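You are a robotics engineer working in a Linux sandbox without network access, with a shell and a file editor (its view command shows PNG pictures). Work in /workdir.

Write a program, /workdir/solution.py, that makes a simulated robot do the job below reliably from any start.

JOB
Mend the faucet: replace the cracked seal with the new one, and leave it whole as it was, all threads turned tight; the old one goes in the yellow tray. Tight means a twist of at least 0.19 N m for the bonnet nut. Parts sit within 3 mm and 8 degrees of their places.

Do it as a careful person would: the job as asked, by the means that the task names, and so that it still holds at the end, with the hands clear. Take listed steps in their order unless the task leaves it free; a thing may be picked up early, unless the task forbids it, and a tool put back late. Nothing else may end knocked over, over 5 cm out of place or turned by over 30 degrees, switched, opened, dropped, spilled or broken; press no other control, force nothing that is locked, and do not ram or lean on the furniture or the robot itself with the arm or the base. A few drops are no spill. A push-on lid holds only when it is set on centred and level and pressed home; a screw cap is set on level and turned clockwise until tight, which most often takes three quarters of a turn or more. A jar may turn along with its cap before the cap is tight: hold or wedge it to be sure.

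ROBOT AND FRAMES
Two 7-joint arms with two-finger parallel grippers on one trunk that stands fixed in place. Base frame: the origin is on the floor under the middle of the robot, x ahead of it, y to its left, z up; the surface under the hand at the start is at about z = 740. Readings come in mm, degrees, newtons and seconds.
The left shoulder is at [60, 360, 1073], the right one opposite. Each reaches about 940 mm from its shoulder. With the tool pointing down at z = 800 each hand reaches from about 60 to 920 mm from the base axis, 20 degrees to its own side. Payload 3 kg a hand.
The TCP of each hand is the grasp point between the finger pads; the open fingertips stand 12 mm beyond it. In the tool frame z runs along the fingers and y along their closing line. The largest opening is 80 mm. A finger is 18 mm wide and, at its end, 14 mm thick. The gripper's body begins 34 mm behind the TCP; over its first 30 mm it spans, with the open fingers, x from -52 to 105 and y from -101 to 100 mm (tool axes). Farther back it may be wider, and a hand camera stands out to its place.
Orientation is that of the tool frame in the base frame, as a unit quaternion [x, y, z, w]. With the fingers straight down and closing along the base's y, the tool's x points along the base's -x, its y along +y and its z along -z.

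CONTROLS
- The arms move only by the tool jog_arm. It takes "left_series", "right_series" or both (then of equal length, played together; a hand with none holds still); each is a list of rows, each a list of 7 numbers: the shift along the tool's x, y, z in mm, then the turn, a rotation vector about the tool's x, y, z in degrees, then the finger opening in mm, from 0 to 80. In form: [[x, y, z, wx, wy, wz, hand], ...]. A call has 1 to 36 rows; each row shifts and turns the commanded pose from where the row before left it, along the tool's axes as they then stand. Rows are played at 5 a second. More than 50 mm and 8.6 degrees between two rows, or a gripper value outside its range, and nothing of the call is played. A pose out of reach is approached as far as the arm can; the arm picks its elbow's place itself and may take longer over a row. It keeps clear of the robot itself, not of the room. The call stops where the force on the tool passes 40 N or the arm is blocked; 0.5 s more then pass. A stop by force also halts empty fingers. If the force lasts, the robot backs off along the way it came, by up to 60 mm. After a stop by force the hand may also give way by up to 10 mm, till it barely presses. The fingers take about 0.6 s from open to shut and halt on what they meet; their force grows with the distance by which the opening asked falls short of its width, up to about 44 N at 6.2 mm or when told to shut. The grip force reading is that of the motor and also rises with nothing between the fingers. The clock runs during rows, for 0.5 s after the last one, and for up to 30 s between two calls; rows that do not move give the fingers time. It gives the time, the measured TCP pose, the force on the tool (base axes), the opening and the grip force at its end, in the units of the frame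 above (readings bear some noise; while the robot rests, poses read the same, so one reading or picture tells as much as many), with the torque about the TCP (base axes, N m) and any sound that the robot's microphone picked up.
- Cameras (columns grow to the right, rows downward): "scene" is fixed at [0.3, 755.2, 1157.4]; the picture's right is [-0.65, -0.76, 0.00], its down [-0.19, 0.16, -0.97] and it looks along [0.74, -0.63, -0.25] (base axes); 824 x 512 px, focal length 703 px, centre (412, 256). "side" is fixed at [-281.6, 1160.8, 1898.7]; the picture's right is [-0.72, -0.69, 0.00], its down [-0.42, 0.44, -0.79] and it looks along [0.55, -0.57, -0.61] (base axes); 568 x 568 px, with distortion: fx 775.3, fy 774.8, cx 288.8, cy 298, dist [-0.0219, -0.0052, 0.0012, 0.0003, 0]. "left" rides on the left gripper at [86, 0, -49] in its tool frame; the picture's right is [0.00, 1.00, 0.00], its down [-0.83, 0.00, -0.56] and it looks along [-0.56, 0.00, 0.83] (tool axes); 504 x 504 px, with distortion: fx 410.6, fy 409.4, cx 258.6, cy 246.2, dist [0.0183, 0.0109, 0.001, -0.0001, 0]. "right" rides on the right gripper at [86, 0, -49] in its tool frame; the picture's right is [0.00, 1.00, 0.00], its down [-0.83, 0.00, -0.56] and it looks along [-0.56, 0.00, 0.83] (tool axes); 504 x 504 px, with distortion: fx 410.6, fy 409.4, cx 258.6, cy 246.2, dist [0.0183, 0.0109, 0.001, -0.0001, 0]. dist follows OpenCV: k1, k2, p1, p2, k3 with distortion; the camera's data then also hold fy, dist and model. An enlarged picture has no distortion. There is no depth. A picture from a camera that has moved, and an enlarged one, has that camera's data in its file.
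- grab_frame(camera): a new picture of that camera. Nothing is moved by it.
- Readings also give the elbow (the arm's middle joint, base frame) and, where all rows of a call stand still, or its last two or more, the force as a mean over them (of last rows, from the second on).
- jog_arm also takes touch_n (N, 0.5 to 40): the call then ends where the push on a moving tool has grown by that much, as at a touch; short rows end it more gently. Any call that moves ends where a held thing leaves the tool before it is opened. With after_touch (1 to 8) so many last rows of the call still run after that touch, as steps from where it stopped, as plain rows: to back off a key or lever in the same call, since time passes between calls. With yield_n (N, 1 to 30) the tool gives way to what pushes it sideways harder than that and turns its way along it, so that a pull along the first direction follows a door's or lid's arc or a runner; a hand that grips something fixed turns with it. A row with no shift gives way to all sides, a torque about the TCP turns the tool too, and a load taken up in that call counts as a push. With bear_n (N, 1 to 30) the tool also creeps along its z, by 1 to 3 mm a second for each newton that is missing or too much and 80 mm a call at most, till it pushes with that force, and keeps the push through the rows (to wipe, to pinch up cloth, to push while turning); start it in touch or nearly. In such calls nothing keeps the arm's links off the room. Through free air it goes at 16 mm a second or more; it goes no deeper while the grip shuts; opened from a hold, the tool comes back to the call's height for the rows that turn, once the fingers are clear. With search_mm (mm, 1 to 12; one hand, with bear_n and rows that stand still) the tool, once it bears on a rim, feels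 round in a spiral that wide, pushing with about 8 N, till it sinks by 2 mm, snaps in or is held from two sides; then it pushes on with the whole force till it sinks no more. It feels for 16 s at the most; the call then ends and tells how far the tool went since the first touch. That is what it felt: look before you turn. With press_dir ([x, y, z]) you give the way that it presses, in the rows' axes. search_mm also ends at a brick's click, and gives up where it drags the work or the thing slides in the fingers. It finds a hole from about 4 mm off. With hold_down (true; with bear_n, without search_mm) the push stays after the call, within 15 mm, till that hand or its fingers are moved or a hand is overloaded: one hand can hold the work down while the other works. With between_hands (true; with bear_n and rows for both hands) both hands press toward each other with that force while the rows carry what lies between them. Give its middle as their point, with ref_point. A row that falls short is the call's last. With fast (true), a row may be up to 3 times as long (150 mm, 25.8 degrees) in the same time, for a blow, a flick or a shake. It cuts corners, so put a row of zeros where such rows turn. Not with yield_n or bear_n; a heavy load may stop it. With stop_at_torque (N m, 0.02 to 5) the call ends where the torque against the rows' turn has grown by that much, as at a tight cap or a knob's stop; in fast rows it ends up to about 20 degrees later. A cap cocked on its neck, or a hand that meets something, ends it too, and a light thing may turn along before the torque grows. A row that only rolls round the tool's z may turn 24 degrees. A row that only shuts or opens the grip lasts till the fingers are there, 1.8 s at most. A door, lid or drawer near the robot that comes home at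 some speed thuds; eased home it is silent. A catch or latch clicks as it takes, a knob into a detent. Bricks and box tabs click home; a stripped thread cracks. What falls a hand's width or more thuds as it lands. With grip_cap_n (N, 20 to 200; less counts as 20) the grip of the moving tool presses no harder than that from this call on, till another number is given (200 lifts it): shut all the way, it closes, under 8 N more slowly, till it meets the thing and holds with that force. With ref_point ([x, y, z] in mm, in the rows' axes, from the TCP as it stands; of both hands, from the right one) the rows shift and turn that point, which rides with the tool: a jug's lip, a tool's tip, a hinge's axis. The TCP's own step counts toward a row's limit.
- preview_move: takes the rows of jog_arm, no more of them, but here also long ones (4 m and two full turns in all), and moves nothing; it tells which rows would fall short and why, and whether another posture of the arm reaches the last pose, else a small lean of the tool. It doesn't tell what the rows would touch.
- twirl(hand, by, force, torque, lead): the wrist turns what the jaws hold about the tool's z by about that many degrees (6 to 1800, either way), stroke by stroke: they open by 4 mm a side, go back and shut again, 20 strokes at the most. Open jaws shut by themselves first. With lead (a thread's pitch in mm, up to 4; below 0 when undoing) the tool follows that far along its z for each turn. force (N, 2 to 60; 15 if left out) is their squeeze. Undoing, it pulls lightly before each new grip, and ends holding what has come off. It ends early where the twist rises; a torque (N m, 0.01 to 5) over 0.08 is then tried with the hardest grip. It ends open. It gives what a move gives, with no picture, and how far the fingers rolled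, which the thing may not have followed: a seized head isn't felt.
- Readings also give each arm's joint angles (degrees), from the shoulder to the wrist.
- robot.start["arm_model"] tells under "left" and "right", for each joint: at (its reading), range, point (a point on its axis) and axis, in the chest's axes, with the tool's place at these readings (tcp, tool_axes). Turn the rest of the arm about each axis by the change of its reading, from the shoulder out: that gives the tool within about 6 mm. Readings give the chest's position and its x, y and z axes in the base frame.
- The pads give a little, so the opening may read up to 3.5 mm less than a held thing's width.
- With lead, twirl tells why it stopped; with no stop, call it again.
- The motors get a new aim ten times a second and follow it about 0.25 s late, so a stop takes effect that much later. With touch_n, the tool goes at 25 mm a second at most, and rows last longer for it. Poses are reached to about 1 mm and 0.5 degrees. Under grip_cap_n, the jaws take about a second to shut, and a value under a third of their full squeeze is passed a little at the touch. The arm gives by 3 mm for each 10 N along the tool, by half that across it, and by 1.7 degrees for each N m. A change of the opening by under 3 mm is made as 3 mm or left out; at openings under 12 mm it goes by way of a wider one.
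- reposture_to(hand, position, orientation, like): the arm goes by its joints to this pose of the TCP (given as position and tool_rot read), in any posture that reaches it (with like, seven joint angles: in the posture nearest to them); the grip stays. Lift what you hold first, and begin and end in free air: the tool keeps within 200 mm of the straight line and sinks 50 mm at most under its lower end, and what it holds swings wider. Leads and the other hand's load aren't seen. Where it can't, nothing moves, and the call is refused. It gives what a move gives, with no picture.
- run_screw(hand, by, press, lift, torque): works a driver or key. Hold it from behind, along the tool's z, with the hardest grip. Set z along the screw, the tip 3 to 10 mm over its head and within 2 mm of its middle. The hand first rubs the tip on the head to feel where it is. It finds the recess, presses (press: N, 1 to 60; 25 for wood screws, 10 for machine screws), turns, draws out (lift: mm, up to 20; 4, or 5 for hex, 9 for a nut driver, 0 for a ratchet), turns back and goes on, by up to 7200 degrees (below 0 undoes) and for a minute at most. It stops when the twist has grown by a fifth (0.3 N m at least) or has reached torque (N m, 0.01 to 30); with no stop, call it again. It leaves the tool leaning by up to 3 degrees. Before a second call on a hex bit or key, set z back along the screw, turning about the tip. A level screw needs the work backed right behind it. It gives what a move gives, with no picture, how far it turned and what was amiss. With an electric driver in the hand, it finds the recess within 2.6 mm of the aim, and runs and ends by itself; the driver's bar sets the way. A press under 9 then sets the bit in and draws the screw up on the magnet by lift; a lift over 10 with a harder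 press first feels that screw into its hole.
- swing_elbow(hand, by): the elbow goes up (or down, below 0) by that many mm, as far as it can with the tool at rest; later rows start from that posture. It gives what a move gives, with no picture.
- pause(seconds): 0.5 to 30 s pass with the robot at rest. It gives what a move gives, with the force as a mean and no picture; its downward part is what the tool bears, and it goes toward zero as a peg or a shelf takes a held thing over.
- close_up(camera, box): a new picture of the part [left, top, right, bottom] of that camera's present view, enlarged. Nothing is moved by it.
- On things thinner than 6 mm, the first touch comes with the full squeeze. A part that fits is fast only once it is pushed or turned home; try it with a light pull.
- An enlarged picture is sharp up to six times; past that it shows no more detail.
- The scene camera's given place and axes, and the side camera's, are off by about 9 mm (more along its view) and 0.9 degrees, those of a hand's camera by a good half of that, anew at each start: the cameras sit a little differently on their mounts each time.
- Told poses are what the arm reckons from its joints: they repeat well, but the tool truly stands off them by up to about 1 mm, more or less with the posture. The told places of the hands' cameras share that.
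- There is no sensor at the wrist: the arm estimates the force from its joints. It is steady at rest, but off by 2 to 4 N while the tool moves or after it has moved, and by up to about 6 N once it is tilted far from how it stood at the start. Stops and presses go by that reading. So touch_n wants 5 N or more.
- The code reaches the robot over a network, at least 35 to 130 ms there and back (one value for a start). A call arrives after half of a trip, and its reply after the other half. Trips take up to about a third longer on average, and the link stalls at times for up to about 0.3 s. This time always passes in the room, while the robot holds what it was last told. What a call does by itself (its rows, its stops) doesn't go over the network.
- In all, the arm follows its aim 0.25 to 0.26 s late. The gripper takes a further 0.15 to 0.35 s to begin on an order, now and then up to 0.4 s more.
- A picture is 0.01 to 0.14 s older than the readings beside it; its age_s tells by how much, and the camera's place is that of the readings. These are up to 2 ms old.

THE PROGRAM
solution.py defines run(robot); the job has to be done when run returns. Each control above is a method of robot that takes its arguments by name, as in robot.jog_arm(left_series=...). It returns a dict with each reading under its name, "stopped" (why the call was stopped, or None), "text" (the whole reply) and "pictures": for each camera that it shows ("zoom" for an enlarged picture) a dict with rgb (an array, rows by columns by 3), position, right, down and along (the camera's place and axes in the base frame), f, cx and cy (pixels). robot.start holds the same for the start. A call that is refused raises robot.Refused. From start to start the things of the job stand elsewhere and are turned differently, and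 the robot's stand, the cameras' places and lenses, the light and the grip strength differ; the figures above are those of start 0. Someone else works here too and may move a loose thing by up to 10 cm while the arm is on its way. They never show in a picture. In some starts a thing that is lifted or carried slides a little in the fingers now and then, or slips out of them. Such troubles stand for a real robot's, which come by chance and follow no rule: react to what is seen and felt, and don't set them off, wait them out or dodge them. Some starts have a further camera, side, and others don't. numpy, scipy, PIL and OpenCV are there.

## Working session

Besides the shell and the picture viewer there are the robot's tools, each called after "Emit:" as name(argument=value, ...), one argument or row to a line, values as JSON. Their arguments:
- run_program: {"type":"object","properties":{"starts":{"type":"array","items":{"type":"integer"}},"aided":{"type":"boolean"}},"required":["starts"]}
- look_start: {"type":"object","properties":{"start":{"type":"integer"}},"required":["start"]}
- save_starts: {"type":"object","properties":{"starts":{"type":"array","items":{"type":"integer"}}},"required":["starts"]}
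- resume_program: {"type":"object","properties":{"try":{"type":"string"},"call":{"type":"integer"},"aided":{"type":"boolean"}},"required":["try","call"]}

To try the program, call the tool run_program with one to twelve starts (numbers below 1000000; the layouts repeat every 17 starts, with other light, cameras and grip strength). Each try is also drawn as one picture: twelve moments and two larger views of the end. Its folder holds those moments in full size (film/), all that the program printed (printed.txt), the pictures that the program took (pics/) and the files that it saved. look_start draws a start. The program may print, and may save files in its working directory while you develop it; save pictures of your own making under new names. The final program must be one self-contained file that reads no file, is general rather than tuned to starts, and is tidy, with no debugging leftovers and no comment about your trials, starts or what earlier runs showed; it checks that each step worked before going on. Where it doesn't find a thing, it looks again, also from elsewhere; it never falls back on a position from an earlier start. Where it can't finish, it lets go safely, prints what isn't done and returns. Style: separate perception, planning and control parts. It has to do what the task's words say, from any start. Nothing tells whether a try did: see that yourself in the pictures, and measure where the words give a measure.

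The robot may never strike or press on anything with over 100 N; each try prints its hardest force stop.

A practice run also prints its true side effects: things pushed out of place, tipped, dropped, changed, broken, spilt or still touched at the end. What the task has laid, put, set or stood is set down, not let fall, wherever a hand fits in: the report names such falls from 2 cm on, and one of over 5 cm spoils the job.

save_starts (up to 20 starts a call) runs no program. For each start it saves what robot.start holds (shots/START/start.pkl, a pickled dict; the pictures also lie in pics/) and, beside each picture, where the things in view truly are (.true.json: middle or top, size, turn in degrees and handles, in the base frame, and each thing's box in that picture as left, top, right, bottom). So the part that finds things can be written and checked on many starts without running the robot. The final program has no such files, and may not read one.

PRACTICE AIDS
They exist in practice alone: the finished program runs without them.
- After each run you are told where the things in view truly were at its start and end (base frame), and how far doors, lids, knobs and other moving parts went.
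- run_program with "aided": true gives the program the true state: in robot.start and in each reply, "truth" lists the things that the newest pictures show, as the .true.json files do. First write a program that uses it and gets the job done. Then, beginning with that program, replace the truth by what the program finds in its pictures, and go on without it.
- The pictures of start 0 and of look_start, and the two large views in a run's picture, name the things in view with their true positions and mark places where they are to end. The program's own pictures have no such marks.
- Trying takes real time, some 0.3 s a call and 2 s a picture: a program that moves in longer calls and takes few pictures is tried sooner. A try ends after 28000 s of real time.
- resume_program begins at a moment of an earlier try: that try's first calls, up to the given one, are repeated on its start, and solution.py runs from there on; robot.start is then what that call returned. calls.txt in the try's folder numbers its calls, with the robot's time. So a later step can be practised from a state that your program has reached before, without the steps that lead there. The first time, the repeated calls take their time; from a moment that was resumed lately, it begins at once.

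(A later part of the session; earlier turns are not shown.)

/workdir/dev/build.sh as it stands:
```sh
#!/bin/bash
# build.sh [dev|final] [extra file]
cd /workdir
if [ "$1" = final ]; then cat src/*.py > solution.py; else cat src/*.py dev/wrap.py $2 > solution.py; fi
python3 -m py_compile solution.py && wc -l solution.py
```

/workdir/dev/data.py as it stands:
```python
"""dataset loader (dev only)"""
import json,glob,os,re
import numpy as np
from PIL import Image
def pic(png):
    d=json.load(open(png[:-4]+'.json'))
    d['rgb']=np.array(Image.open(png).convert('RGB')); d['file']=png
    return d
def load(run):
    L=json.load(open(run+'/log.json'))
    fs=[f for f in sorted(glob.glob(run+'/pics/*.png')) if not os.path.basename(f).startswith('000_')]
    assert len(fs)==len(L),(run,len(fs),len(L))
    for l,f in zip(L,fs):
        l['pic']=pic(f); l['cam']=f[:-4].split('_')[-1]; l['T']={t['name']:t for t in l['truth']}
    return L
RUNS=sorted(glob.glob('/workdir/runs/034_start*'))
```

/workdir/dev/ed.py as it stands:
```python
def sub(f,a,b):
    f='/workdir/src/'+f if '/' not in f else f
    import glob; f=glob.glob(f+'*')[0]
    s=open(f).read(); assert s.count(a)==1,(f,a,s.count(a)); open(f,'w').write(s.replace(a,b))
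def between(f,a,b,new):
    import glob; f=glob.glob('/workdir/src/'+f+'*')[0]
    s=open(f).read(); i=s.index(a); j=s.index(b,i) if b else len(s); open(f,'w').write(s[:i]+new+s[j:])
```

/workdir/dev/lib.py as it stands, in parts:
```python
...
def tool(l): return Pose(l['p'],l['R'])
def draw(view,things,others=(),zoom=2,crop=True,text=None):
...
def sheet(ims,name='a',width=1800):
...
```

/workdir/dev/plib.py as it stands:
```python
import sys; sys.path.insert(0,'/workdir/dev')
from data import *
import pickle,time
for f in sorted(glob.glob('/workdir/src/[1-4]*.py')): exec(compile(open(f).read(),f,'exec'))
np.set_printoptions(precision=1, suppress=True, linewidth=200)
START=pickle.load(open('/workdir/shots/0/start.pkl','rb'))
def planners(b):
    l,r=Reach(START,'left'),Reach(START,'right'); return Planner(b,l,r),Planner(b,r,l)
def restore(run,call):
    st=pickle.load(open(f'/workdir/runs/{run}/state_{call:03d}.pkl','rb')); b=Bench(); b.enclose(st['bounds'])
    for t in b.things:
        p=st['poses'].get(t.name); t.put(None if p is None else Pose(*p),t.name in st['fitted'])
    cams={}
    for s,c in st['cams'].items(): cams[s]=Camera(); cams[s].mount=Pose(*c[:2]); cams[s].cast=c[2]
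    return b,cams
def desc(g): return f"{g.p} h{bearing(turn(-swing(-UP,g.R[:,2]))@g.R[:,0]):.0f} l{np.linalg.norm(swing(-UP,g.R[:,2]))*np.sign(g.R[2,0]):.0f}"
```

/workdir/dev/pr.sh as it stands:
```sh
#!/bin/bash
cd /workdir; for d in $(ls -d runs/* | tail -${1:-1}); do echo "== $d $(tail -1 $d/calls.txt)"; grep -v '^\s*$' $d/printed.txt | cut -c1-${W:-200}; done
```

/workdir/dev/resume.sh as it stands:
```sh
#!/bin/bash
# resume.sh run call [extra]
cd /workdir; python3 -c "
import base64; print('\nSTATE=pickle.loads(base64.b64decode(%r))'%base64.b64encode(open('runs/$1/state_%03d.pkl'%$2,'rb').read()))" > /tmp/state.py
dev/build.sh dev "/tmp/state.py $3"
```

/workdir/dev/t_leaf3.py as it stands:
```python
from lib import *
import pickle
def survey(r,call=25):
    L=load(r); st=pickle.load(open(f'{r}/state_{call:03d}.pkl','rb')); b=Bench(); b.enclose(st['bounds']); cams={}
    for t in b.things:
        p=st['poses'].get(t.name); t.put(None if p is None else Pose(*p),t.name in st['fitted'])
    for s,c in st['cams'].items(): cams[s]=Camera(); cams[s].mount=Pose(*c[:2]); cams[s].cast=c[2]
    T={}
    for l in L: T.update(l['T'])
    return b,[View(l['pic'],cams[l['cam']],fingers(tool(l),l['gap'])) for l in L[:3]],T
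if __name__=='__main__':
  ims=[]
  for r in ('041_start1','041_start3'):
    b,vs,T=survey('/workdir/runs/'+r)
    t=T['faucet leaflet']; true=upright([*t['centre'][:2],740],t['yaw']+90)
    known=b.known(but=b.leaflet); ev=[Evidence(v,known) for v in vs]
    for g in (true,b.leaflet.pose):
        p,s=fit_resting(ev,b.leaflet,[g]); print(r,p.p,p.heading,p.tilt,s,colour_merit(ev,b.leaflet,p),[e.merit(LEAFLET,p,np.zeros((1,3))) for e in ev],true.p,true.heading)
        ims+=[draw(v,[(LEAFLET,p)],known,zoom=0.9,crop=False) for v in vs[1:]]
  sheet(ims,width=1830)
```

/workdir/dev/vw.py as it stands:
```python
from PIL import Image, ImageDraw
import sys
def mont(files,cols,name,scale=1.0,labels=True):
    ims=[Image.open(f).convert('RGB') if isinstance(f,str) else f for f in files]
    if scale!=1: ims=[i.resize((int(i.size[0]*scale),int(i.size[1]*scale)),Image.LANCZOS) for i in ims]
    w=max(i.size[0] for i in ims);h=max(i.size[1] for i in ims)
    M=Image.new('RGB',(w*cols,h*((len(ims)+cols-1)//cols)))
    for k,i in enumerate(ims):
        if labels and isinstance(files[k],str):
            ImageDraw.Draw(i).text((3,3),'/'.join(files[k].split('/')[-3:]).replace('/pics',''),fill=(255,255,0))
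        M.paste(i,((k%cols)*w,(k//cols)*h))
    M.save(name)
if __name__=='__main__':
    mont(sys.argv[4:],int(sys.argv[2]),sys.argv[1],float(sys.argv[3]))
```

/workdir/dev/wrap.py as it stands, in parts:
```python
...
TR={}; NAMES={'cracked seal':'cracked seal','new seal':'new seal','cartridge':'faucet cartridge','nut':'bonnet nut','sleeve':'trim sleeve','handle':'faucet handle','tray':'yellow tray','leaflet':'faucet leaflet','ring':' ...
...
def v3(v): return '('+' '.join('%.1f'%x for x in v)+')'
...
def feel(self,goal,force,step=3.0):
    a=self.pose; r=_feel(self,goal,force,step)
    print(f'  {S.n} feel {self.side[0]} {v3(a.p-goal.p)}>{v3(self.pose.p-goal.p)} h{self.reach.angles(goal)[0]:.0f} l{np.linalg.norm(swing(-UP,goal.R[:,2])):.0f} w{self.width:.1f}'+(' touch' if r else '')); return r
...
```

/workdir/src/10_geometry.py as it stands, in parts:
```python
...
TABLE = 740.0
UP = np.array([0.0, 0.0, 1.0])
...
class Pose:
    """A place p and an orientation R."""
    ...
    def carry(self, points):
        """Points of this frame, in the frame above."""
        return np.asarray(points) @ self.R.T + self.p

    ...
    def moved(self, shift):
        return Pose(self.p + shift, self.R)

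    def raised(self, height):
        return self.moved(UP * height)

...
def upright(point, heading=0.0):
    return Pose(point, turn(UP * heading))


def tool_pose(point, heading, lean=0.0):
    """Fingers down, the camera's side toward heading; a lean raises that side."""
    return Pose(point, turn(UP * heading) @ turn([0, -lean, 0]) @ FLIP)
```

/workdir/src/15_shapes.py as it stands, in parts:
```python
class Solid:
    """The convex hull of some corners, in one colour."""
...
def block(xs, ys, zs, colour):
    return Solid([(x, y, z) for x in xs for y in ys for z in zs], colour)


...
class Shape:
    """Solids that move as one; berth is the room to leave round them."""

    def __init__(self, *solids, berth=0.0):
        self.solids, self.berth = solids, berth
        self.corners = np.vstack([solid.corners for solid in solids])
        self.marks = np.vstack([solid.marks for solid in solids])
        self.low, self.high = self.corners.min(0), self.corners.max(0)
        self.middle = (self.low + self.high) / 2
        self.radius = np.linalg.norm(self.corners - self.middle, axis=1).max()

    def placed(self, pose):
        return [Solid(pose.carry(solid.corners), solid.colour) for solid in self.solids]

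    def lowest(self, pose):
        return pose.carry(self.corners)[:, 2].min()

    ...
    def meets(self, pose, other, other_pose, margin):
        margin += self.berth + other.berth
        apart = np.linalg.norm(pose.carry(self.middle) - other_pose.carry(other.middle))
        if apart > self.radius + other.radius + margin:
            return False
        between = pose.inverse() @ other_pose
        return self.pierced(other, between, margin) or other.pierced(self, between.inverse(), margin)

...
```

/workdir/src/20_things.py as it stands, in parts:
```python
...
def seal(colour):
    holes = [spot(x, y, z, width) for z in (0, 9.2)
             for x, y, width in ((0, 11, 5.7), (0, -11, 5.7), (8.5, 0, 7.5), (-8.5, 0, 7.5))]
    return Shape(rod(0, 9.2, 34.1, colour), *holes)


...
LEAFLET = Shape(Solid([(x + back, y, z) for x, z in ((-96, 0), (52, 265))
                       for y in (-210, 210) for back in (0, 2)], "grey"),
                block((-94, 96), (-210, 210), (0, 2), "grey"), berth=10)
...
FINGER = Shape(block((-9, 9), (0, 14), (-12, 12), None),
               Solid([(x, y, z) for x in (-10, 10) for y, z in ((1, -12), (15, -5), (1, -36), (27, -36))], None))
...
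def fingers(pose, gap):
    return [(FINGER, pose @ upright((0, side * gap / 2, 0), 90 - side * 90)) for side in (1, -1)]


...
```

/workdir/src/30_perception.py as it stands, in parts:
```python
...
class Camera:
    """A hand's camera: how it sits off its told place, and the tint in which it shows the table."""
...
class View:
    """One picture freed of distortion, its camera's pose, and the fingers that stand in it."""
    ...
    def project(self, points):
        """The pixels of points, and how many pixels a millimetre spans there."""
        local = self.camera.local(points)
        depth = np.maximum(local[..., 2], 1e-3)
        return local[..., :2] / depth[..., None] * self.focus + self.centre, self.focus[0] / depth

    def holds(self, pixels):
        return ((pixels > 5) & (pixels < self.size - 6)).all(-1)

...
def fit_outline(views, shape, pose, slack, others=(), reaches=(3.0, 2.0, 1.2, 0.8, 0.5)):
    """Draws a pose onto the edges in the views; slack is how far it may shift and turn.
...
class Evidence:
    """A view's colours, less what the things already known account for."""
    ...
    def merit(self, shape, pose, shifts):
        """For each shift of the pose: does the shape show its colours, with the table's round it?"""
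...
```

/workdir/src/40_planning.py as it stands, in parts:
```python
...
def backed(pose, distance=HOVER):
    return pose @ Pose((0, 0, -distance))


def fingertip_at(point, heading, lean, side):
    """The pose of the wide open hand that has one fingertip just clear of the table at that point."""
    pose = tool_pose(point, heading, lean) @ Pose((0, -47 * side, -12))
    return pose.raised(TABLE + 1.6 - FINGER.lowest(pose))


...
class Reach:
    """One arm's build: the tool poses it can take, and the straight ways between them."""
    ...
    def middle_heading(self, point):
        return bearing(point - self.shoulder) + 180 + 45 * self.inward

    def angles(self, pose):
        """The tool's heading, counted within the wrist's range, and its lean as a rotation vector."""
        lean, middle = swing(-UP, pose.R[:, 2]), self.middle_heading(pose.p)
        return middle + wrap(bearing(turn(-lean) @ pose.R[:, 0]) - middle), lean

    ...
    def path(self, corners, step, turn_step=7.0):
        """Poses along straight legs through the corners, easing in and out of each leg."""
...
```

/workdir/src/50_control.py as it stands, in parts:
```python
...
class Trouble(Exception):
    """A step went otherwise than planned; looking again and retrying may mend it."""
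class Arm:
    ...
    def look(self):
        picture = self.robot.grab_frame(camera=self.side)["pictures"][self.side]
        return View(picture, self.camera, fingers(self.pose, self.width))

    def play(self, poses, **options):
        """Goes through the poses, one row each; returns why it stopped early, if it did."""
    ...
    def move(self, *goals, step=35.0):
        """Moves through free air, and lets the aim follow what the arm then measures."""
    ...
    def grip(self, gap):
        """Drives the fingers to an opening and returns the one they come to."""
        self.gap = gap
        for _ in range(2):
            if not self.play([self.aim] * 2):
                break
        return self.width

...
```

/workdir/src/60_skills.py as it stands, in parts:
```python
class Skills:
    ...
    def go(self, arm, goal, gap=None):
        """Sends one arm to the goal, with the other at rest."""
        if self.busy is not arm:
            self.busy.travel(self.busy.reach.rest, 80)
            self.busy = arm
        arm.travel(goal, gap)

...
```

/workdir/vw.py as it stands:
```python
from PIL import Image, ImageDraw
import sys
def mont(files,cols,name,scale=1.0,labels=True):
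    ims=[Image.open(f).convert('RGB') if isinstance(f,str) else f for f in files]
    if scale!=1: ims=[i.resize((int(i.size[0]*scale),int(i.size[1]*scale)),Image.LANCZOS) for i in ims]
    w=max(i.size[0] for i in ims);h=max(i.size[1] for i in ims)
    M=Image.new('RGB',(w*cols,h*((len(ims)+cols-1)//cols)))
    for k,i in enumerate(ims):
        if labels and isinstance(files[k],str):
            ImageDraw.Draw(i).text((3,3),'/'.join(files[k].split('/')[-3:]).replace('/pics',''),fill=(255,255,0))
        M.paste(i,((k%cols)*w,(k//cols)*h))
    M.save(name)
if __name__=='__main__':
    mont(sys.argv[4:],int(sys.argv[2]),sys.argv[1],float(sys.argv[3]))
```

```bash
cd /workdir/dev && cat > t_p6.py <<'EOF'
from plib import *
b,_=restore('041_start1',119); L,R=planners(b)
b.leaflet.pose=upright((909.8,277.3,740),-4.6); part=b.new_seal; part.pose=upright((757,18.3,740),62)
LEAFLET.berth=0
Reach.STRETCH=718
def clearance(P,pose,gap,but):
    limbs=P.reach.limbs(pose,gap)
    if limbs is None: return '. '
    if abs(P.reach.angles(pose)[0] - P.reach.middle_heading(pose.p))>160: return ', '
    for m in (0,1,2,3,4,6,9):
      for back in (0,15):
        for n,(s,p) in zip('ffhwa',P.reach.limbs(backed(pose,back),gap) or []):
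          for t in (b.faucet,b.leaflet):
            if s.meets(p,t.shape,t.pose,m): return (n if t is b.faucet else 'l')+(str(m) if m else ' ')
    return 'OK'
for P,n,hs in ((R,'R',range(10,65,5)),):
   print(n,list(hs))
   for v in (0,-6,-11):
    print('v',v)
    for lean in (20,25,30,35,40,45):
      row=[]
      for u in (140,147,154,161,168):
        pp=upright((669.8+u,18.3+v,740)); out=''
        for h in hs:
            g=tool_pose(pp.carry(UP*13.5),h,lean); g=g.raised(max(TABLE + 1.4 - FINGER.lowest(g), 0))
            out+=clearance(P,g,41,part)
        row.append(out)
      print('%3d'%lean,' | '.join(row))
EOF
python3 t_p6.py; grep -h -A8 '"new seal"' ../shots/[3-6]/pics/*left.true.json | tr -d ' \n' | grep -o '"name":"newseal"[^}]*' | cut -c1-150
```

```text
R [10, 15, 20, 25, 30, 35, 40, 45, 50, 55, 60]
v 0
 20 f f f f f f f f f , ,  | f f f f f f f f f , .  | f f f f f f f . . . .  | . . . . . . . . . . .  | . . . . . . . . . . . 
 25 f f f f f f f f f , ,  | f f f f f f f f f , ,  | f f f f f f f f f , ,  | w f f f f f f f f . .  | . . w w f . . . . . . 
 30 f f f f f f f f f , ,  | f f f f f f f f f , ,  | f f f f f f f f f , ,  | w f f f f f f f f , ,  | w w w w f f w f f , . 
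 35 f f f f f f f f f , ,  | f f f f f f f f f , ,  | f f f f f f f f f , ,  | w f f f f f f f f , ,  | w w w w f f w f f , , 
 40 f f f f f f f f f , ,  | f f f f f f f f f , ,  | f f f f f f f f f , ,  | w f f f f f f f f , ,  | w w w w w f w f f , , 
 45 f f f f f f f f f , ,  | f f f f f f f f f , ,  | f f f f f f f f f , ,  | f f f f f f f f f , ,  | h w w w w f w f f , , 
v -6
 20 f f f f f f f f f , ,  | f f f f f f f f f , ,  | f f f f f f f f f . .  | . . . . . . . . . . .  | . . . . . . . . . . . 
 25 f f f f f f f f f , ,  | f f f f f f f f f , ,  | f f f f f f f f f , ,  | w w w w w w w f l , .  | w w w w w w w . . . . 
 30 f f f f f f f f f , ,  | f f f f f f f f f , ,  | f f f f f f f f f , ,  | w w w w w w w w f1, ,  | w w w w w w w w l2, . 
 35 f f f f f f f f f , ,  | f f f f f f f f f , ,  | f f f f f f f f h , ,  | w w w w w w w w f2, ,  | w w w w w w w w f3, , 
 40 f f f f f f f f f , ,  | f f f f f f f f h , ,  | f f f f f f f f h , ,  | w w w w w w w w h , ,  | w w w w w w w w w2, , 
 45 f f f f f f f f h , ,  | f f f f f f f f h , ,  | f f f f f f f h h , ,  | h h w w w w w h h , ,  | h w w w w w w w f4, , 
v -11
 20 f f f f f f f2l h , ,  | f f w w f1f1f2f2l , ,  | w w w w w f2f2l2l , .  | . w w w w w3. . . . .  | . . . . . . . . . . . 
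 25 f f f f f f f2h h , ,  | f f w w w w f2f2l2, ,  | w w w w w w w f3l , ,  | w w w w w w w f3f4, ,  | w w w w w w w f9. . . 
 30 f f f f f w h1h h , ,  | f f w w w w w h1h , ,  | w w w w w w w w1h3, ,  | w w w w w w w w f4, ,  | w w w w w w w w l6, , 
 35 f f f f f f h h h , ,  | f f w w w w w h h , ,  | w w w w w w w w h , ,  | w w w w w w w w f4, ,  | w w w w w w w w w6, , 
 40 f f f f f f h h h , ,  | f f f1w w w h h h , ,  | w w w w w w w h h , ,  | w w w w w w w w h2, ,  | w w w w w w w w w6, , 
 45 f f f f f f h h h , ,  | f f w f2w h h h h , ,  | h h w w w w h h h , ,  | h w w w w w w h h2, ,  | w w w w w w w w w6, , 
"name":"newseal","centre":[623.0,-60.0,744.0],"size":[34.0,34.0,9.0],"yaw":-166.0,"tilt":0,"foot_top_z":[740.0,749.0]
"name":"newseal","centre":[553.0,72.0,744.0],"size":[34.0,34.0,9.0],"yaw":117.0,"tilt":0,"foot_top_z":[740.0,749.0],"box":[15,-15,55,13]
"name":"newseal","centre":[526.0,83.0,744.0],"size":[34.0,34.0,9.0],"yaw":-178.0,"tilt":0,"foot_top_z":[740.0,749.0]
"name":"newseal","centre":[566.0,-104.0,744.0],"size":[34.0,34.0,9.0],"yaw":167.0,"tilt":0,"foot_top_z":[740.0,749.0]
```

```bash
cd /workdir && cat > dev/x_tip.py <<'EOF'

def probe(job):
    b=job.bench; arm=job.left; F=b.faucet.pose; seal=b.new_seal
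    b.leaflet.pose=upright((909.8,277.3,740),-4.6)
    def where():
        arm.look(); t=TR['new seal']; print('   TRUE',t['centre'],t['yaw'],t['tilt'],t['foot_top_z'],'tcp',v3(arm.pose.p),'F',S.last['left_ft_force'])
    goal=tool_pose((787,19,754.6),0,8)
    job.go(arm,goal.raised(40),0); arm.grip(0); where()
    arm.move(goal.raised(10),step=8)
    arm.feel(goal,7,step=1.5); where()
    arm.feel(goal.moved((-12,0,0)),6,step=1); where()
    for k in range(5):
        print(arm.play([arm.aim.raised(1.0*i) for i in range(1,6)],bear_n=8,press_dir=(arm.aim.R.T@(-1,0,0)).tolist())); arm.aim=arm.pose; where()
    arm.move(arm.aim.moved((8,0,2)),step=2); where()
    arm.move(arm.aim.raised(30)); where()
    raise Trouble('probe over')
HOOK['put_on new seal']=probe
EOF
dev/resume.sh 041_start1 119 dev/x_tip.py
```

```text
1644 solution.py
```

Emit:
resume_program(
  try="041_start1",
  call=119,
  aided=true,
)

```text
start 1: the program ran to its end; ended at 432 s after 23 calls; force stops 0; side effects: none; picture: runs/045_start1/film.png
truly, at the start (base frame, mm): new seal middle [757.0, 20.0, 745.0], turned 62.0 degrees; faucet handle middle [670.0, 57.0, 936.0], turned -90.0 degrees; trim sleeve middle [670.0, 20.0, 879.0], turned -90.0 degrees; scrap top [599.0, -276.0, 744.0], turned 130.0 degrees; yellow tray middle [599.0, -276.0, 752.0], turned 130.0 degrees; faucet leaflet middle [906.0, 277.0, 873.0], turned -95.0 degrees
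truly, at the end (base frame, mm): new seal middle [758.0, 20.0, 746.0], turned 62.0 degrees; faucet cartridge middle [420.0, 181.0, 774.0], turned -90.0 degrees; pressure ring middle [420.0, 181.0, 775.0], turned -90.0 degrees; faucet handle middle [510.0, 61.0, 757.0], turned -90.0 degrees; bonnet nut middle [480.0, -120.0, 773.0], turned 26.0 degrees; trim sleeve middle [541.0, 241.0, 780.0], turned -90.0 degrees; cracked seal middle [581.0, -251.0, 748.0], turned 162.0 degrees; scrap top [597.0, -273.0, 744.0], turned 130.0 degrees
```

```bash
cd /workdir && dev/pr.sh; python3 vw.py v/a.png 5 0.75 $(ls $(ls -d runs/* | tail -1)/pics/*left.png | tail -10)
```

```text
== runs/045_start1 142 432.3 s jog_arm
STEP put_on new seal c0 t396 cpu1
   TRUE [757.0, 20.0, 745.0] 62.0 0 [741.0, 750.0] tcp (785.8 19.8 793.8) F [0.9, -0.5, 0.4]
  5 feel l (-0.8 -0.3 9.8)>(-0.9 -0.1 -0.1) h0 l8 w0.0
   TRUE [757.0, 20.0, 745.0] 62.0 0 [741.0, 750.0] tcp (786.1 18.9 754.5) F [0.5, -0.3, -1.5]
  7 feel l (11.1 -0.1 -0.1)>(7.4 0.3 0.6) h0 l8 w0.0 touch
   TRUE [757.0, 20.0, 746.0] 62.0 0 [741.0, 750.0] tcp (782.4 19.3 755.2) F [1.3, -0.8, -0.9]
None
   TRUE [758.0, 20.0, 746.0] 62.0 1 [741.0, 750.0] tcp (782.3 19.9 758.3) F [6.1, -1.1, -3.5]
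None
   TRUE [758.0, 20.0, 746.0] 62.0 2 [741.0, 751.0] tcp (779.1 18.9 764.0) F [0.6, -0.6, -1.1]
None
   TRUE [758.0, 20.0, 746.0] 62.0 2 [741.0, 751.0] tcp (769.4 19.1 769.3) F [-0.7, -0.4, -1.9]
None
   TRUE [758.0, 20.0, 746.0] 62.0 2 [741.0, 751.0] tcp (758.2 19.5 772.9) F [12.2, -3.7, -6.7]
None
   TRUE [758.0, 20.0, 746.0] 62.0 2 [741.0, 751.0] tcp (757.9 20.2 778.4) F [8.8, -1.2, -5.2]
   TRUE [758.0, 20.0, 746.0] 62.0 2 [741.0, 751.0] tcp (763.3 18.8 781.1) F [0.4, -1.3, -1.4]
   TRUE [758.0, 20.0, 746.0] 62.0 2 [741.0, 751.0] tcp (763.8 19.6 812.0) F [0.5, -1.2, -1.4]
Stopped: probe over. Not done: put on the new seal, put on the cartridge, put on the ring, put on the nut, put on the sleeve, put on the handle, see that the cracked seal is still in the tray.
END calls 23 t432 cpu5 elbow-340.9
```

View /workdir/v/a.png

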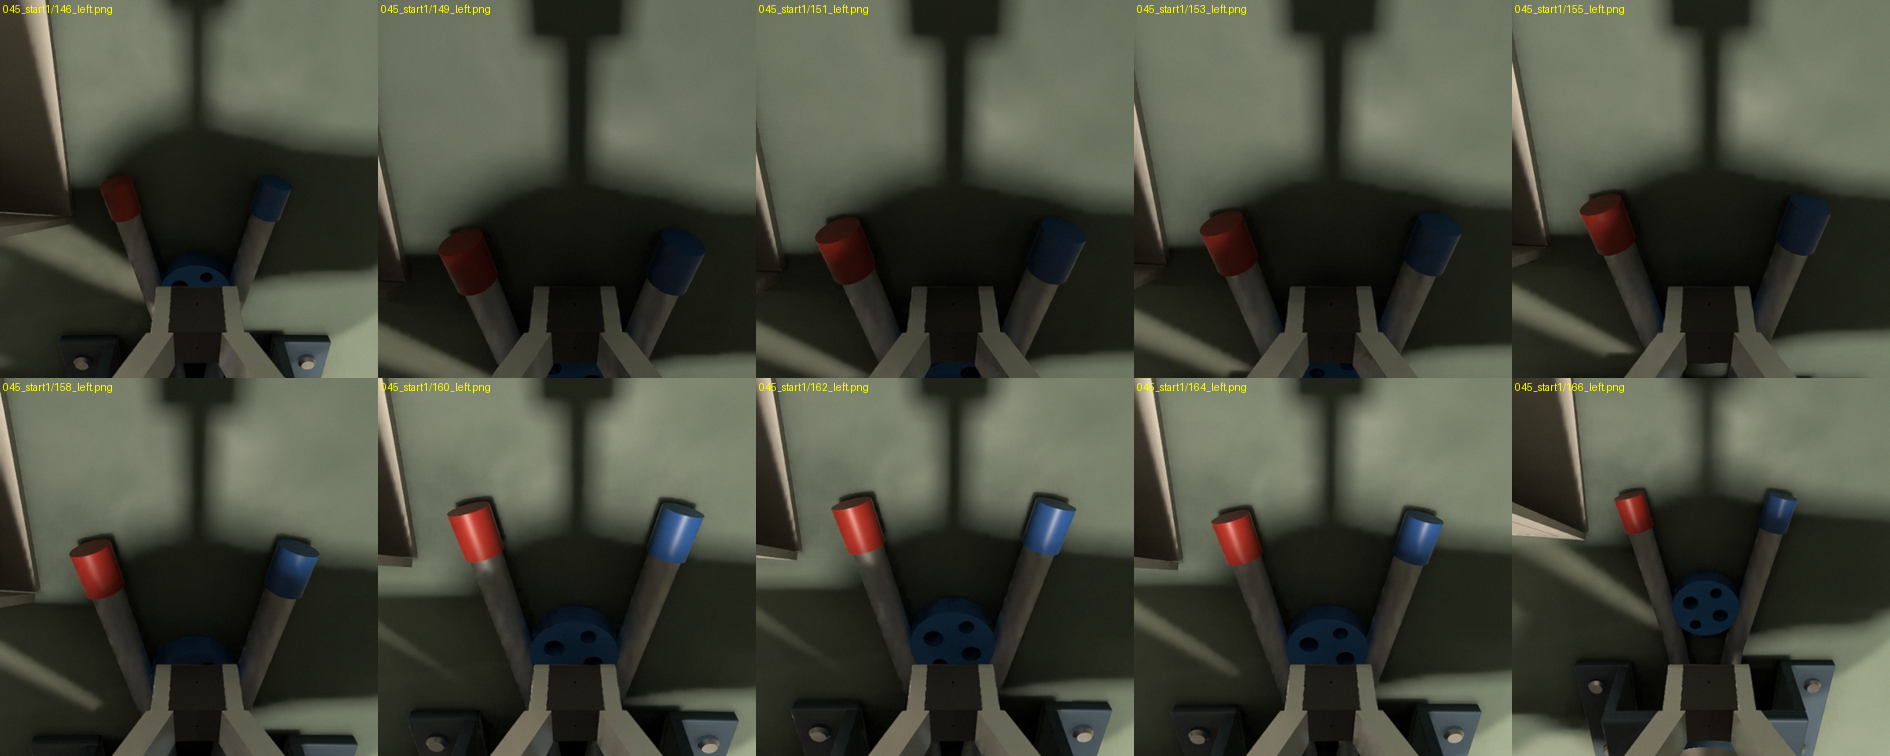

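```bash
cd /workdir && cat > dev/x_tip.py <<'EOF'

def probe(job):
    b=job.bench; arm=job.left; F=b.faucet.pose; seal=b.new_seal
    b.leaflet.pose=upright((909.8,277.3,740),-4.6); seal.pose=upright((757,18.5,740),62)
    def where():
        arm.look(); t=TR['new seal']; print('   TRUE',t['centre'],t['yaw'],t['tilt'],t['foot_top_z'],'tcp',v3(arm.pose.p),'F',S.last['left_ft_force'])
    goal=fingertip_at(np.array((757-28.5,18.5,740)),180,0,1)
    job.go(arm,goal.raised(40),80); where()
    arm.move(goal.raised(15),step=8)
    arm.feel(goal,7,step=1.5); where()
    for d in (6,12,22):
        arm.feel(goal.moved((d,0,0)),25,step=1); where()
    arm.move(arm.aim.moved((-3,0,40))); where()
    c=np.array(TR['new seal']['centre'])+(0,-1,0); seal.pose=upright((c[0],c[1],740),62)
    goal=tool_pose((c[0]-6,c[1],762),0,5)
    job.go(arm,goal.raised(40),0); arm.grip(0); where()
    arm.move(goal.raised(6),step=8)
    arm.feel(goal.raised(-6),7,step=1.5); where()
    a=arm.aim
    for k,(dx,dz,lean) in enumerate(((0,-3,5),(8,-3,8),(16,-3,11),(26,-2.5,15))):
        arm.play(arm.reach.path([arm.aim,tool_pose(a.p+(dx,0,dz),0,lean)],2,2)); where()
    arm.move(arm.aim.raised(40)); where()
    raise Trouble('probe over')
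HOOK['put_on new seal']=probe
EOF
dev/resume.sh 041_start1 119 dev/x_tip.py
```

```text
1651 solution.py
```

Emit:
resume_program(
  try="041_start1",
  call=119,
  aided=true,
)

```text
start 1: the program ran to its end; ended at 448 s after 31 calls; force stops 1, the hardest at 41 N; side effects: none; picture: runs/046_start1/film.png
truly, at the start (base frame, mm): new seal middle [757.0, 20.0, 745.0], turned 62.0 degrees; faucet handle middle [670.0, 57.0, 936.0], turned -90.0 degrees; trim sleeve middle [670.0, 20.0, 879.0], turned -90.0 degrees; scrap top [599.0, -276.0, 744.0], turned 130.0 degrees; yellow tray middle [599.0, -276.0, 752.0], turned 130.0 degrees; faucet leaflet middle [906.0, 277.0, 873.0], turned -95.0 degrees
truly, at the end (base frame, mm): new seal middle [759.0, 20.0, 746.0], turned 62.0 degrees; faucet cartridge middle [420.0, 181.0, 774.0], turned -90.0 degrees; pressure ring middle [420.0, 181.0, 775.0], turned -90.0 degrees; faucet handle middle [510.0, 61.0, 757.0], turned -90.0 degrees; bonnet nut middle [480.0, -120.0, 773.0], turned 26.0 degrees; trim sleeve middle [541.0, 241.0, 780.0], turned -90.0 degrees; cracked seal middle [581.0, -251.0, 748.0], turned 162.0 degrees; scrap top [597.0, -273.0, 744.0], turned 130.0 degrees
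```

```bash
cd /workdir && dev/pr.sh; python3 vw.py v/a.png 5 0.75 $(ls $(ls -d runs/* | tail -1)/pics/*left.png | tail -13)
```

```text
== runs/046_start1 150 448.0 s jog_arm
STEP put_on new seal c0 t396 cpu2
   TRUE [757.0, 20.0, 745.0] 62.0 0 [741.0, 750.0] tcp (727.5 -28.4 793.1) F [-0.4, -1.7, 0.4]
  4 feel l (0.2 0.3 15.0)>(0.1 0.4 -0.9) h180 l0 w79.9
   TRUE [757.0, 20.0, 745.0] 62.0 0 [741.0, 750.0] tcp (728.6 -28.1 752.7) F [1.1, 1.1, -0.1]
  6 feel l (-5.9 0.4 -0.9)>(-2.0 0.1 -0.6) h180 l0 w79.9
   TRUE [757.0, 20.0, 746.0] 62.0 0 [741.0, 750.0] tcp (732.5 -28.4 753.0) F [-7.1, 2.3, 0.2]
  8 feel l (-8.0 0.1 -0.6)>(-6.4 -0.1 -0.5) h180 l0 w79.9
   TRUE [758.0, 20.0, 746.0] 62.0 1 [741.0, 750.0] tcp (734.1 -28.6 753.1) F [-22.8, 7.0, 5.9]
   STOPPED 10 stopped in row 6 (left hand): the force on the tool passed its limit at 41 N (th
  10 feel l (-16.4 -0.1 -0.5)>(-15.4 -0.4 -0.6) h180 l0 w79.9 touch
   TRUE [758.0, 20.0, 746.0] 62.0 1 [741.0, 750.0] tcp (735.1 -28.9 753.0) F [-3.6, 2.1, 2.1]
   TRUE [759.0, 20.0, 746.0] 62.0 1 [741.0, 750.0] tcp (732.9 -28.9 792.6) F [-0.5, -0.6, -1.3]
   TRUE [759.0, 20.0, 746.0] 62.0 1 [741.0, 750.0] tcp (753.6 18.7 801.6) F [0.2, -1.1, -0.4]
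  19 feel l (2.1 0.9 12.7)>(1.9 1.6 10.2) h0 l5 w0.0 touch
   TRUE [759.0, 20.0, 746.0] 62.0 1 [741.0, 750.0] tcp (754.9 20.6 766.2) F [6.0, -2.1, -0.1]
   TRUE [759.0, 20.0, 746.0] 62.0 1 [741.0, 750.0] tcp (755.5 20.3 766.8) F [6.3, -0.7, 3.7]
   TRUE [759.0, 20.0, 746.0] 62.0 1 [741.0, 750.0] tcp (761.5 19.2 763.7) F [0.1, -0.5, -0.2]
   TRUE [759.0, 20.0, 746.0] 62.0 1 [741.0, 750.0] tcp (769.6 19.1 764.7) F [0.3, -0.1, -1.5]
   TRUE [759.0, 20.0, 746.0] 62.0 1 [741.0, 750.0] tcp (779.6 19.4 764.8) F [-0.4, -0.8, -1.3]
   TRUE [759.0, 20.0, 746.0] 62.0 1 [741.0, 750.0] tcp (779.2 19.3 805.2) F [-0.8, -0.7, -2.4]
Stopped: probe over. Not done: put on the new seal, put on the cartridge, put on the ring, put on the nut, put on the sleeve, put on the handle, see that the cracked seal is still in the tray.
END calls 31 t448 cpu8 elbow-340.9
```

```bash
cd /workdir/dev && cat > t_tray.py <<'EOF'
from t_leaf3 import *
D=[]
for r in ('041_start1','041_start3'):
    R='/workdir/runs/'+r; L=load(R); st=pickle.load(open(f'{R}/state_025.pkl','rb')); cams={}
    for s,c in st['cams'].items(): cams[s]=Camera(); cams[s].mount=Pose(*c[:2]); cams[s].cast=c[2]
    for i,l in enumerate(L):
        if 'scrap' in l['T'] and (l['tag'].startswith('discard') or i<3):
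            v=View(l['pic'],cams[l['cam']],fingers(tool(l),l['gap'])); t=l['T']['scrap']; p=upright([*t['top'][:2],740],t['yaw'])
            if v.holds(v.project(p.p)[0]) and l['gap']>30: D.append((v,p,l['call']))
print([(c,round(np.linalg.norm(v.camera.p-p.p))) for v,p,c in D])
def tray(a,b,h,w,fl,flare,c,inset):
    def wall(a,b,ang):
        return Solid(upright((0,0,0),ang).carry([(a-f-k,s*(b-f-c),z) for z,f in((0,flare),(h,0)) for k in(0,w) for s in(1,-1)]),'brass')
    return Shape(block((-a+inset,a-inset),(-b+inset,b-inset),(0,fl),'brass'),wall(a,b,0),wall(a,b,180),wall(b,a,90),wall(b,a,270))
x=[66,51,23,1.5,4.5,4,5,5]
def sc(x,full=False):
    S=tray(*x); r=[fit_outline([v],S,p,(2,2,.3,.1,.1,1),(),(2,1,0.5))[1] for v,p,c in D]
    return np.round(r,2) if full else np.mean(r)
b=sc(x); print(b,sc(x,1))
for step in (1,1,0.5):
  for i in (0,1,2,3,5,6):
    for d in (step,-step):
        while True:
            y=list(x); y[i]+=d
            if y[i]<0.4 or y[6]>9: break
            c=sc(y)
            if c>b: x,b=y,c
            else: break
  print(x,b,sc(x,1),flush=True)
S=tray(*x); ims=[]
for v,p,c in D:
    q,s=fit_outline([v],S,p,(2,2,.3,.1,.1,1),(),(2,1,0.5)); ims.append(draw(v,[(S,q)],zoom=1.3,text='%.2f %.2f'%(s,Evidence(v,[]).merit(S,q,np.zeros((1,3)))[0])))
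sheet(ims)
EOF
time python3 t_tray.py
```

```text
[(3, 606), (8, 672), (102, 457), (107, 443), (110, 236), (112, 136), (117, 146), (119, 243), (3, 739), (6, 818), (8, 675), (102, 365), (107, 348), (110, 252), (112, 149), (117, 154), (119, 239), (218, 340)]
0.5312689485417379 [0.58 0.66 0.63 0.66 0.36 0.33 0.41 0.39 0.6  0.6  0.67 0.63 0.62 0.38 0.48 0.48 0.44 0.62]
[65, 51, 23, 0.5, 4.5, 3, 5, 5] 0.5692229094601409 [0.62 0.69 0.65 0.79 0.52 0.4  0.43 0.45 0.56 0.59 0.61 0.81 0.82 0.38 0.46 0.44 0.42 0.6 ]
[66, 51, 23, 0.5, 4.5, 3, 5, 5] 0.5696674789339676 [0.64 0.67 0.6  0.74 0.56 0.35 0.39 0.46 0.53 0.6  0.62 0.8  0.82 0.42 0.44 0.44 0.51 0.65]
[65.5, 51, 23, 0.5, 4.5, 3.5, 5, 5] 0.571618421544001 [0.67 0.67 0.62 0.78 0.5  0.35 0.45 0.5  0.56 0.59 0.63 0.76 0.76 0.45 0.47 0.49 0.41 0.62]
real	0m27.070s
user	0m26.333s
sys	0m0.948s
```

View /workdir/v/a.png

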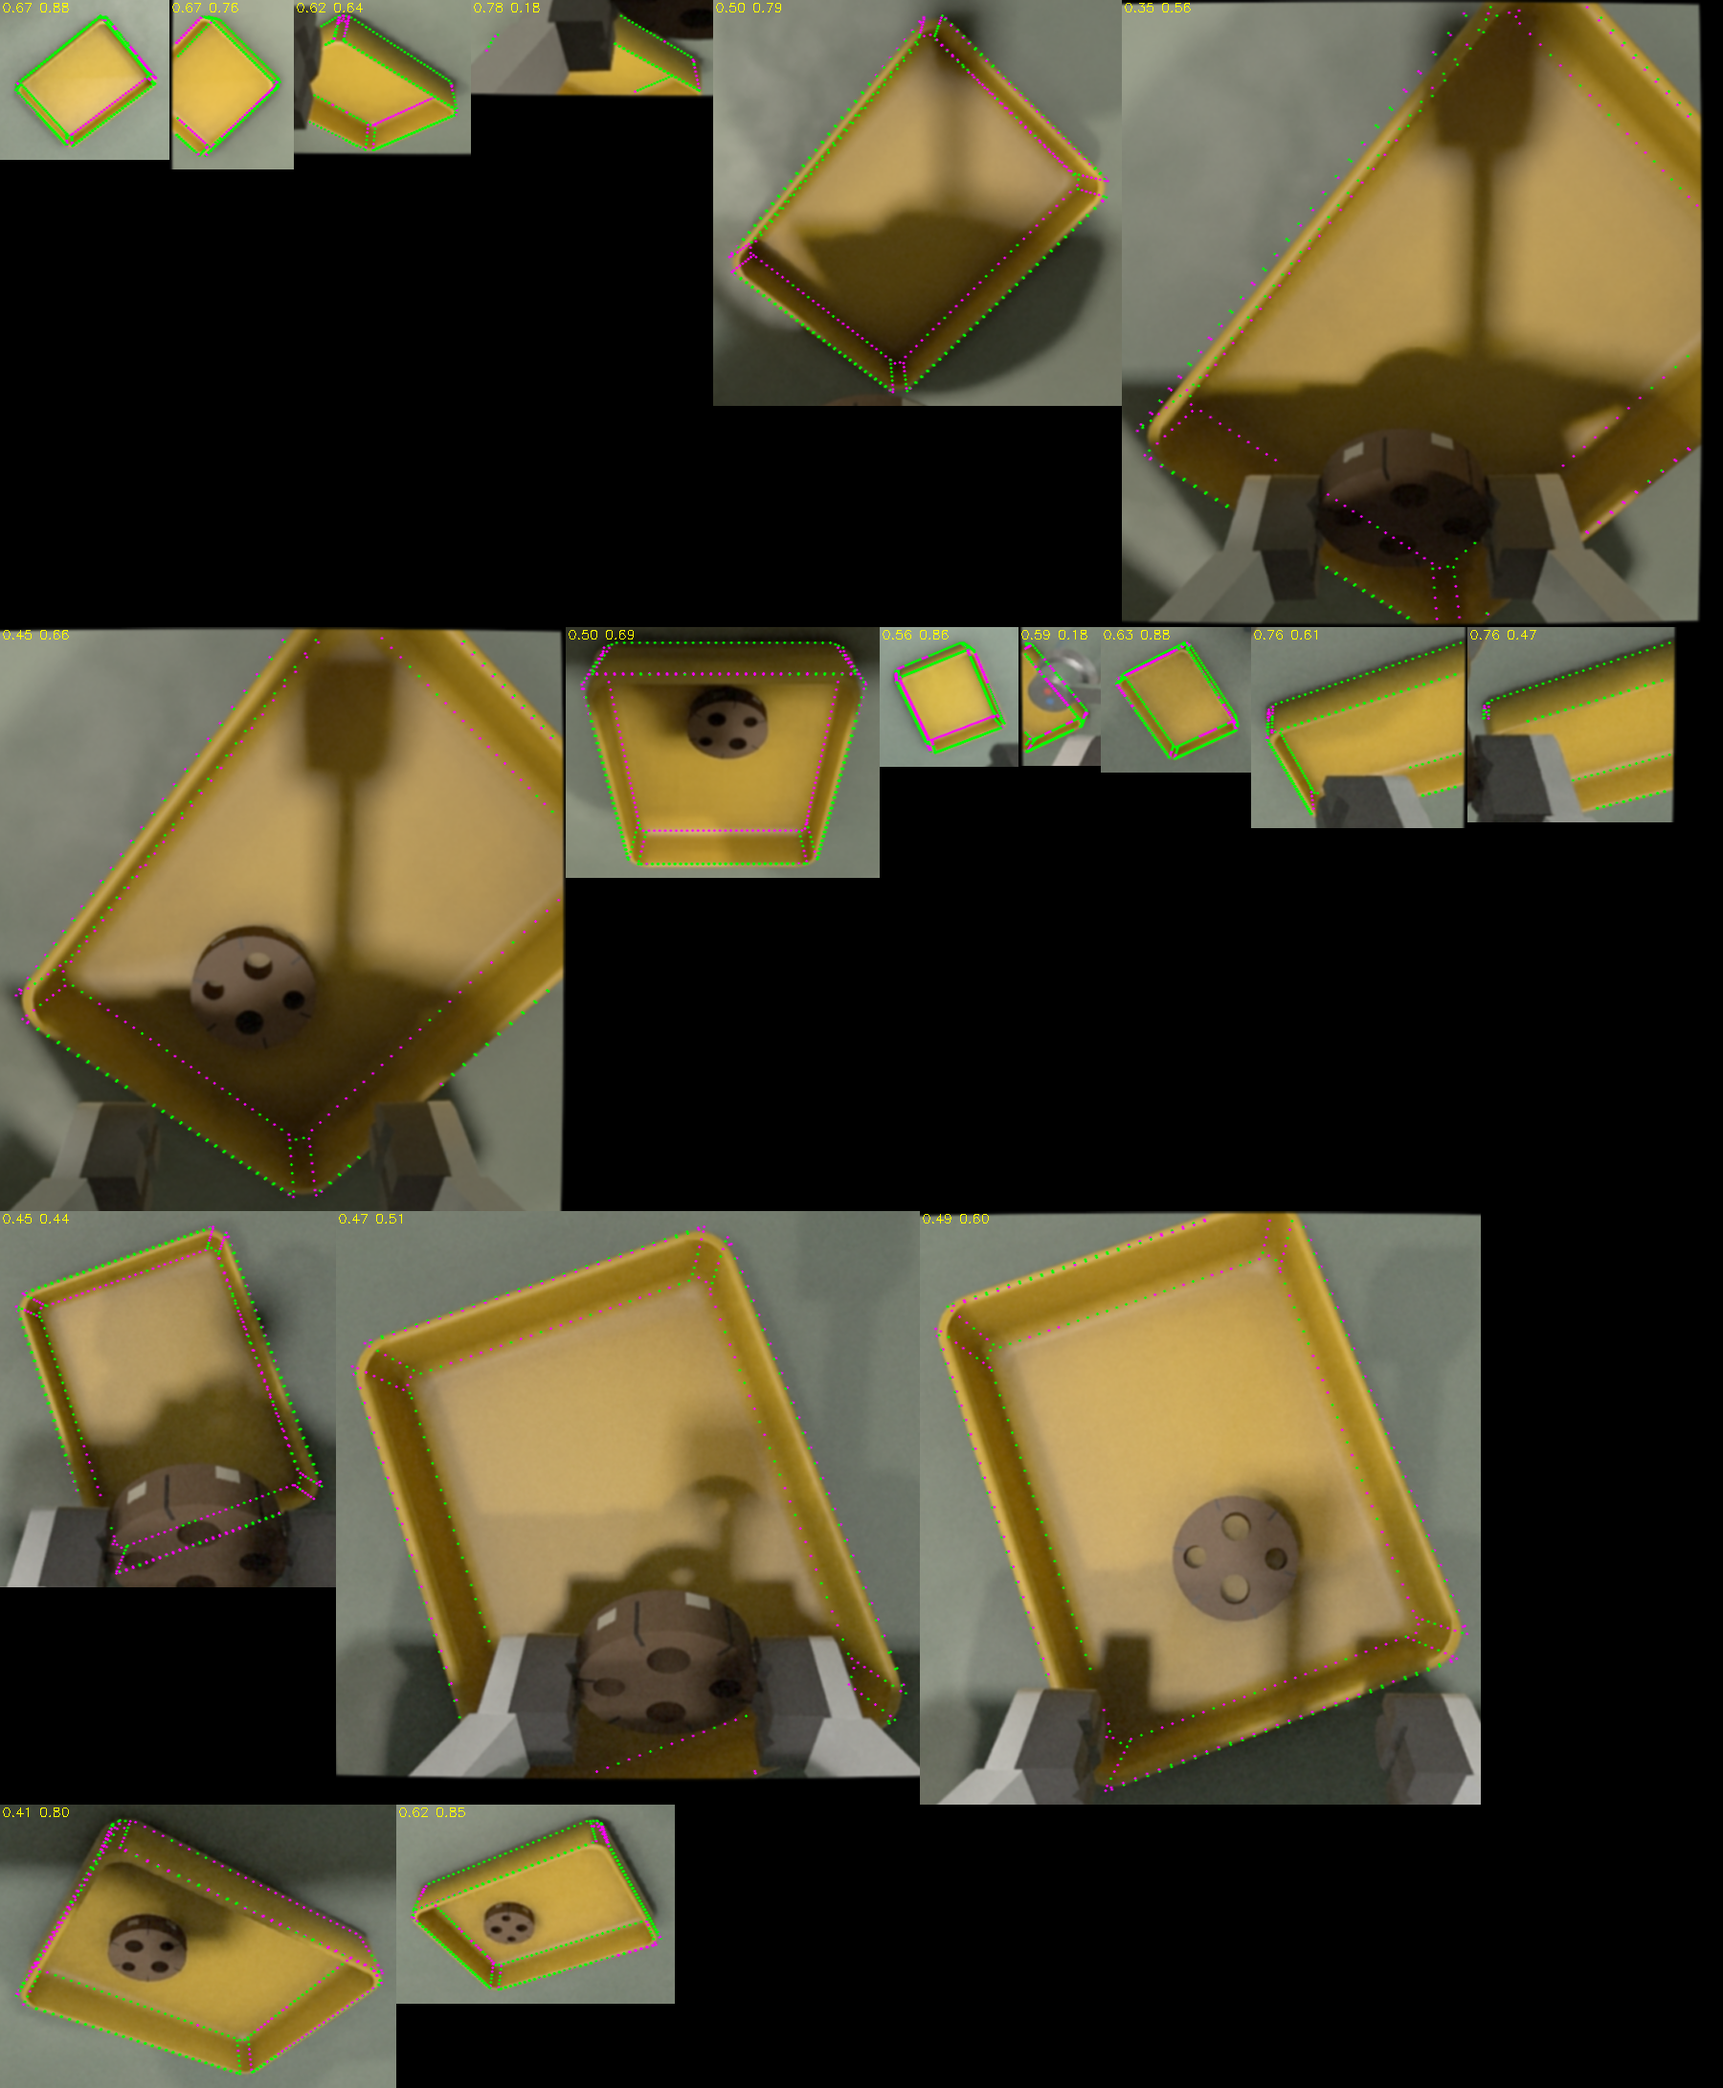

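```bash
cd /workdir/dev && python3 - <<'EOF'
from ed import *
sub('15','''    """Solids that move as one; berth is the room to leave round them."""

    def __init__(self, *solids, berth=0.0):
        self.solids, self.berth = solids, berth
        self.corners = np.vstack([solid.corners for solid in solids])
        self.marks = np.vstack([solid.marks for solid in solids])
''','''    """Solids that move as one. berth is the room to leave round them; where their own edges are too
    soft to be seen, those of a hull stand in."""

    def __init__(self, *solids, berth=0.0, hull=None):
        self.solids, self.berth = solids, berth
        self.corners = np.vstack([solid.corners for solid in solids])
        self.marks = np.vstack([solid.marks for solid in ([hull] if hull else solids)])
''')
EOF
sed -i '/^def tray(a,b,h/,$d' t_tray.py; cat >> t_tray.py <<'EOF'
def tray(a,b,h,flare,r):
    hull=Solid([(sx*(a-f-r+r*np.cos(t)),sy*(b-f-r+r*np.sin(t)),z) for z,f in((0,flare),(h,0)) for sx in(1,-1) for sy in(1,-1) for t in np.linspace(0,np.pi/2,6)],'brass')
    def wall(a,b,ang):
        return Solid(upright((0,0,0),ang).carry([(a-f-k,s*(b-f-3),z) for z,f in((0,flare),(h,0)) for k in(0.3,3) for s in(1,-1)]),'brass')
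    return Shape(block((-a+flare+2,a-flare-2),(-b+flare+2,b-flare-2),(0,4.5),'brass'),wall(a,b,0),wall(a,b,180),wall(b,a,90),wall(b,a,270),hull=hull)
x=[65,50,24,2,7]
def sc(x,full=False):
    S=tray(*x); r=[fit_outline([v],S,p,(2,2,.3,.1,.1,1),(),(2,1,0.5))[1] for v,p,c in D]
    return np.round(r,2) if full else np.mean(r)
b=sc(x); print(b,sc(x,1))
for step in (1,0.5,0.5):
  for i in range(5):
    for d in (step,-step):
        while True:
            y=list(x); y[i]+=d
            if y[i]<0.4: break
            c=sc(y)
            if c>b: x,b=y,c
            else: break
  print(x,b,sc(x,1),flush=True)
EOF
time python3 t_tray.py
```

```text
[(3, 606), (8, 672), (102, 457), (107, 443), (110, 236), (112, 136), (117, 146), (119, 243), (3, 739), (6, 818), (8, 675), (102, 365), (107, 348), (110, 252), (112, 149), (117, 154), (119, 239), (218, 340)]
0.7096374714377174 [0.57 0.71 0.66 0.68 0.82 0.77 0.85 0.6  0.62 0.58 0.63 0.78 0.68 0.74 0.83 0.87 0.65 0.73]
[64, 50, 24, 3, 9] 0.8107036388535824 [0.79 0.9  0.85 0.81 0.84 0.9  0.95 0.79 0.71 0.59 0.73 0.85 0.92 0.77 0.87 0.93 0.59 0.81]
[64, 50, 24, 3, 9.5] 0.8147055374634703 [0.81 0.9  0.85 0.81 0.86 0.91 0.95 0.8  0.71 0.6  0.73 0.84 0.92 0.78 0.84 0.94 0.61 0.8 ]
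[64, 50, 24, 3, 9.5] 0.8147055374634703 [0.81 0.9  0.85 0.81 0.86 0.91 0.95 0.8  0.71 0.6  0.73 0.84 0.92 0.78 0.84 0.94 0.61 0.8 ]
real	0m17.557s
user	0m17.163s
sys	0m0.665s
```

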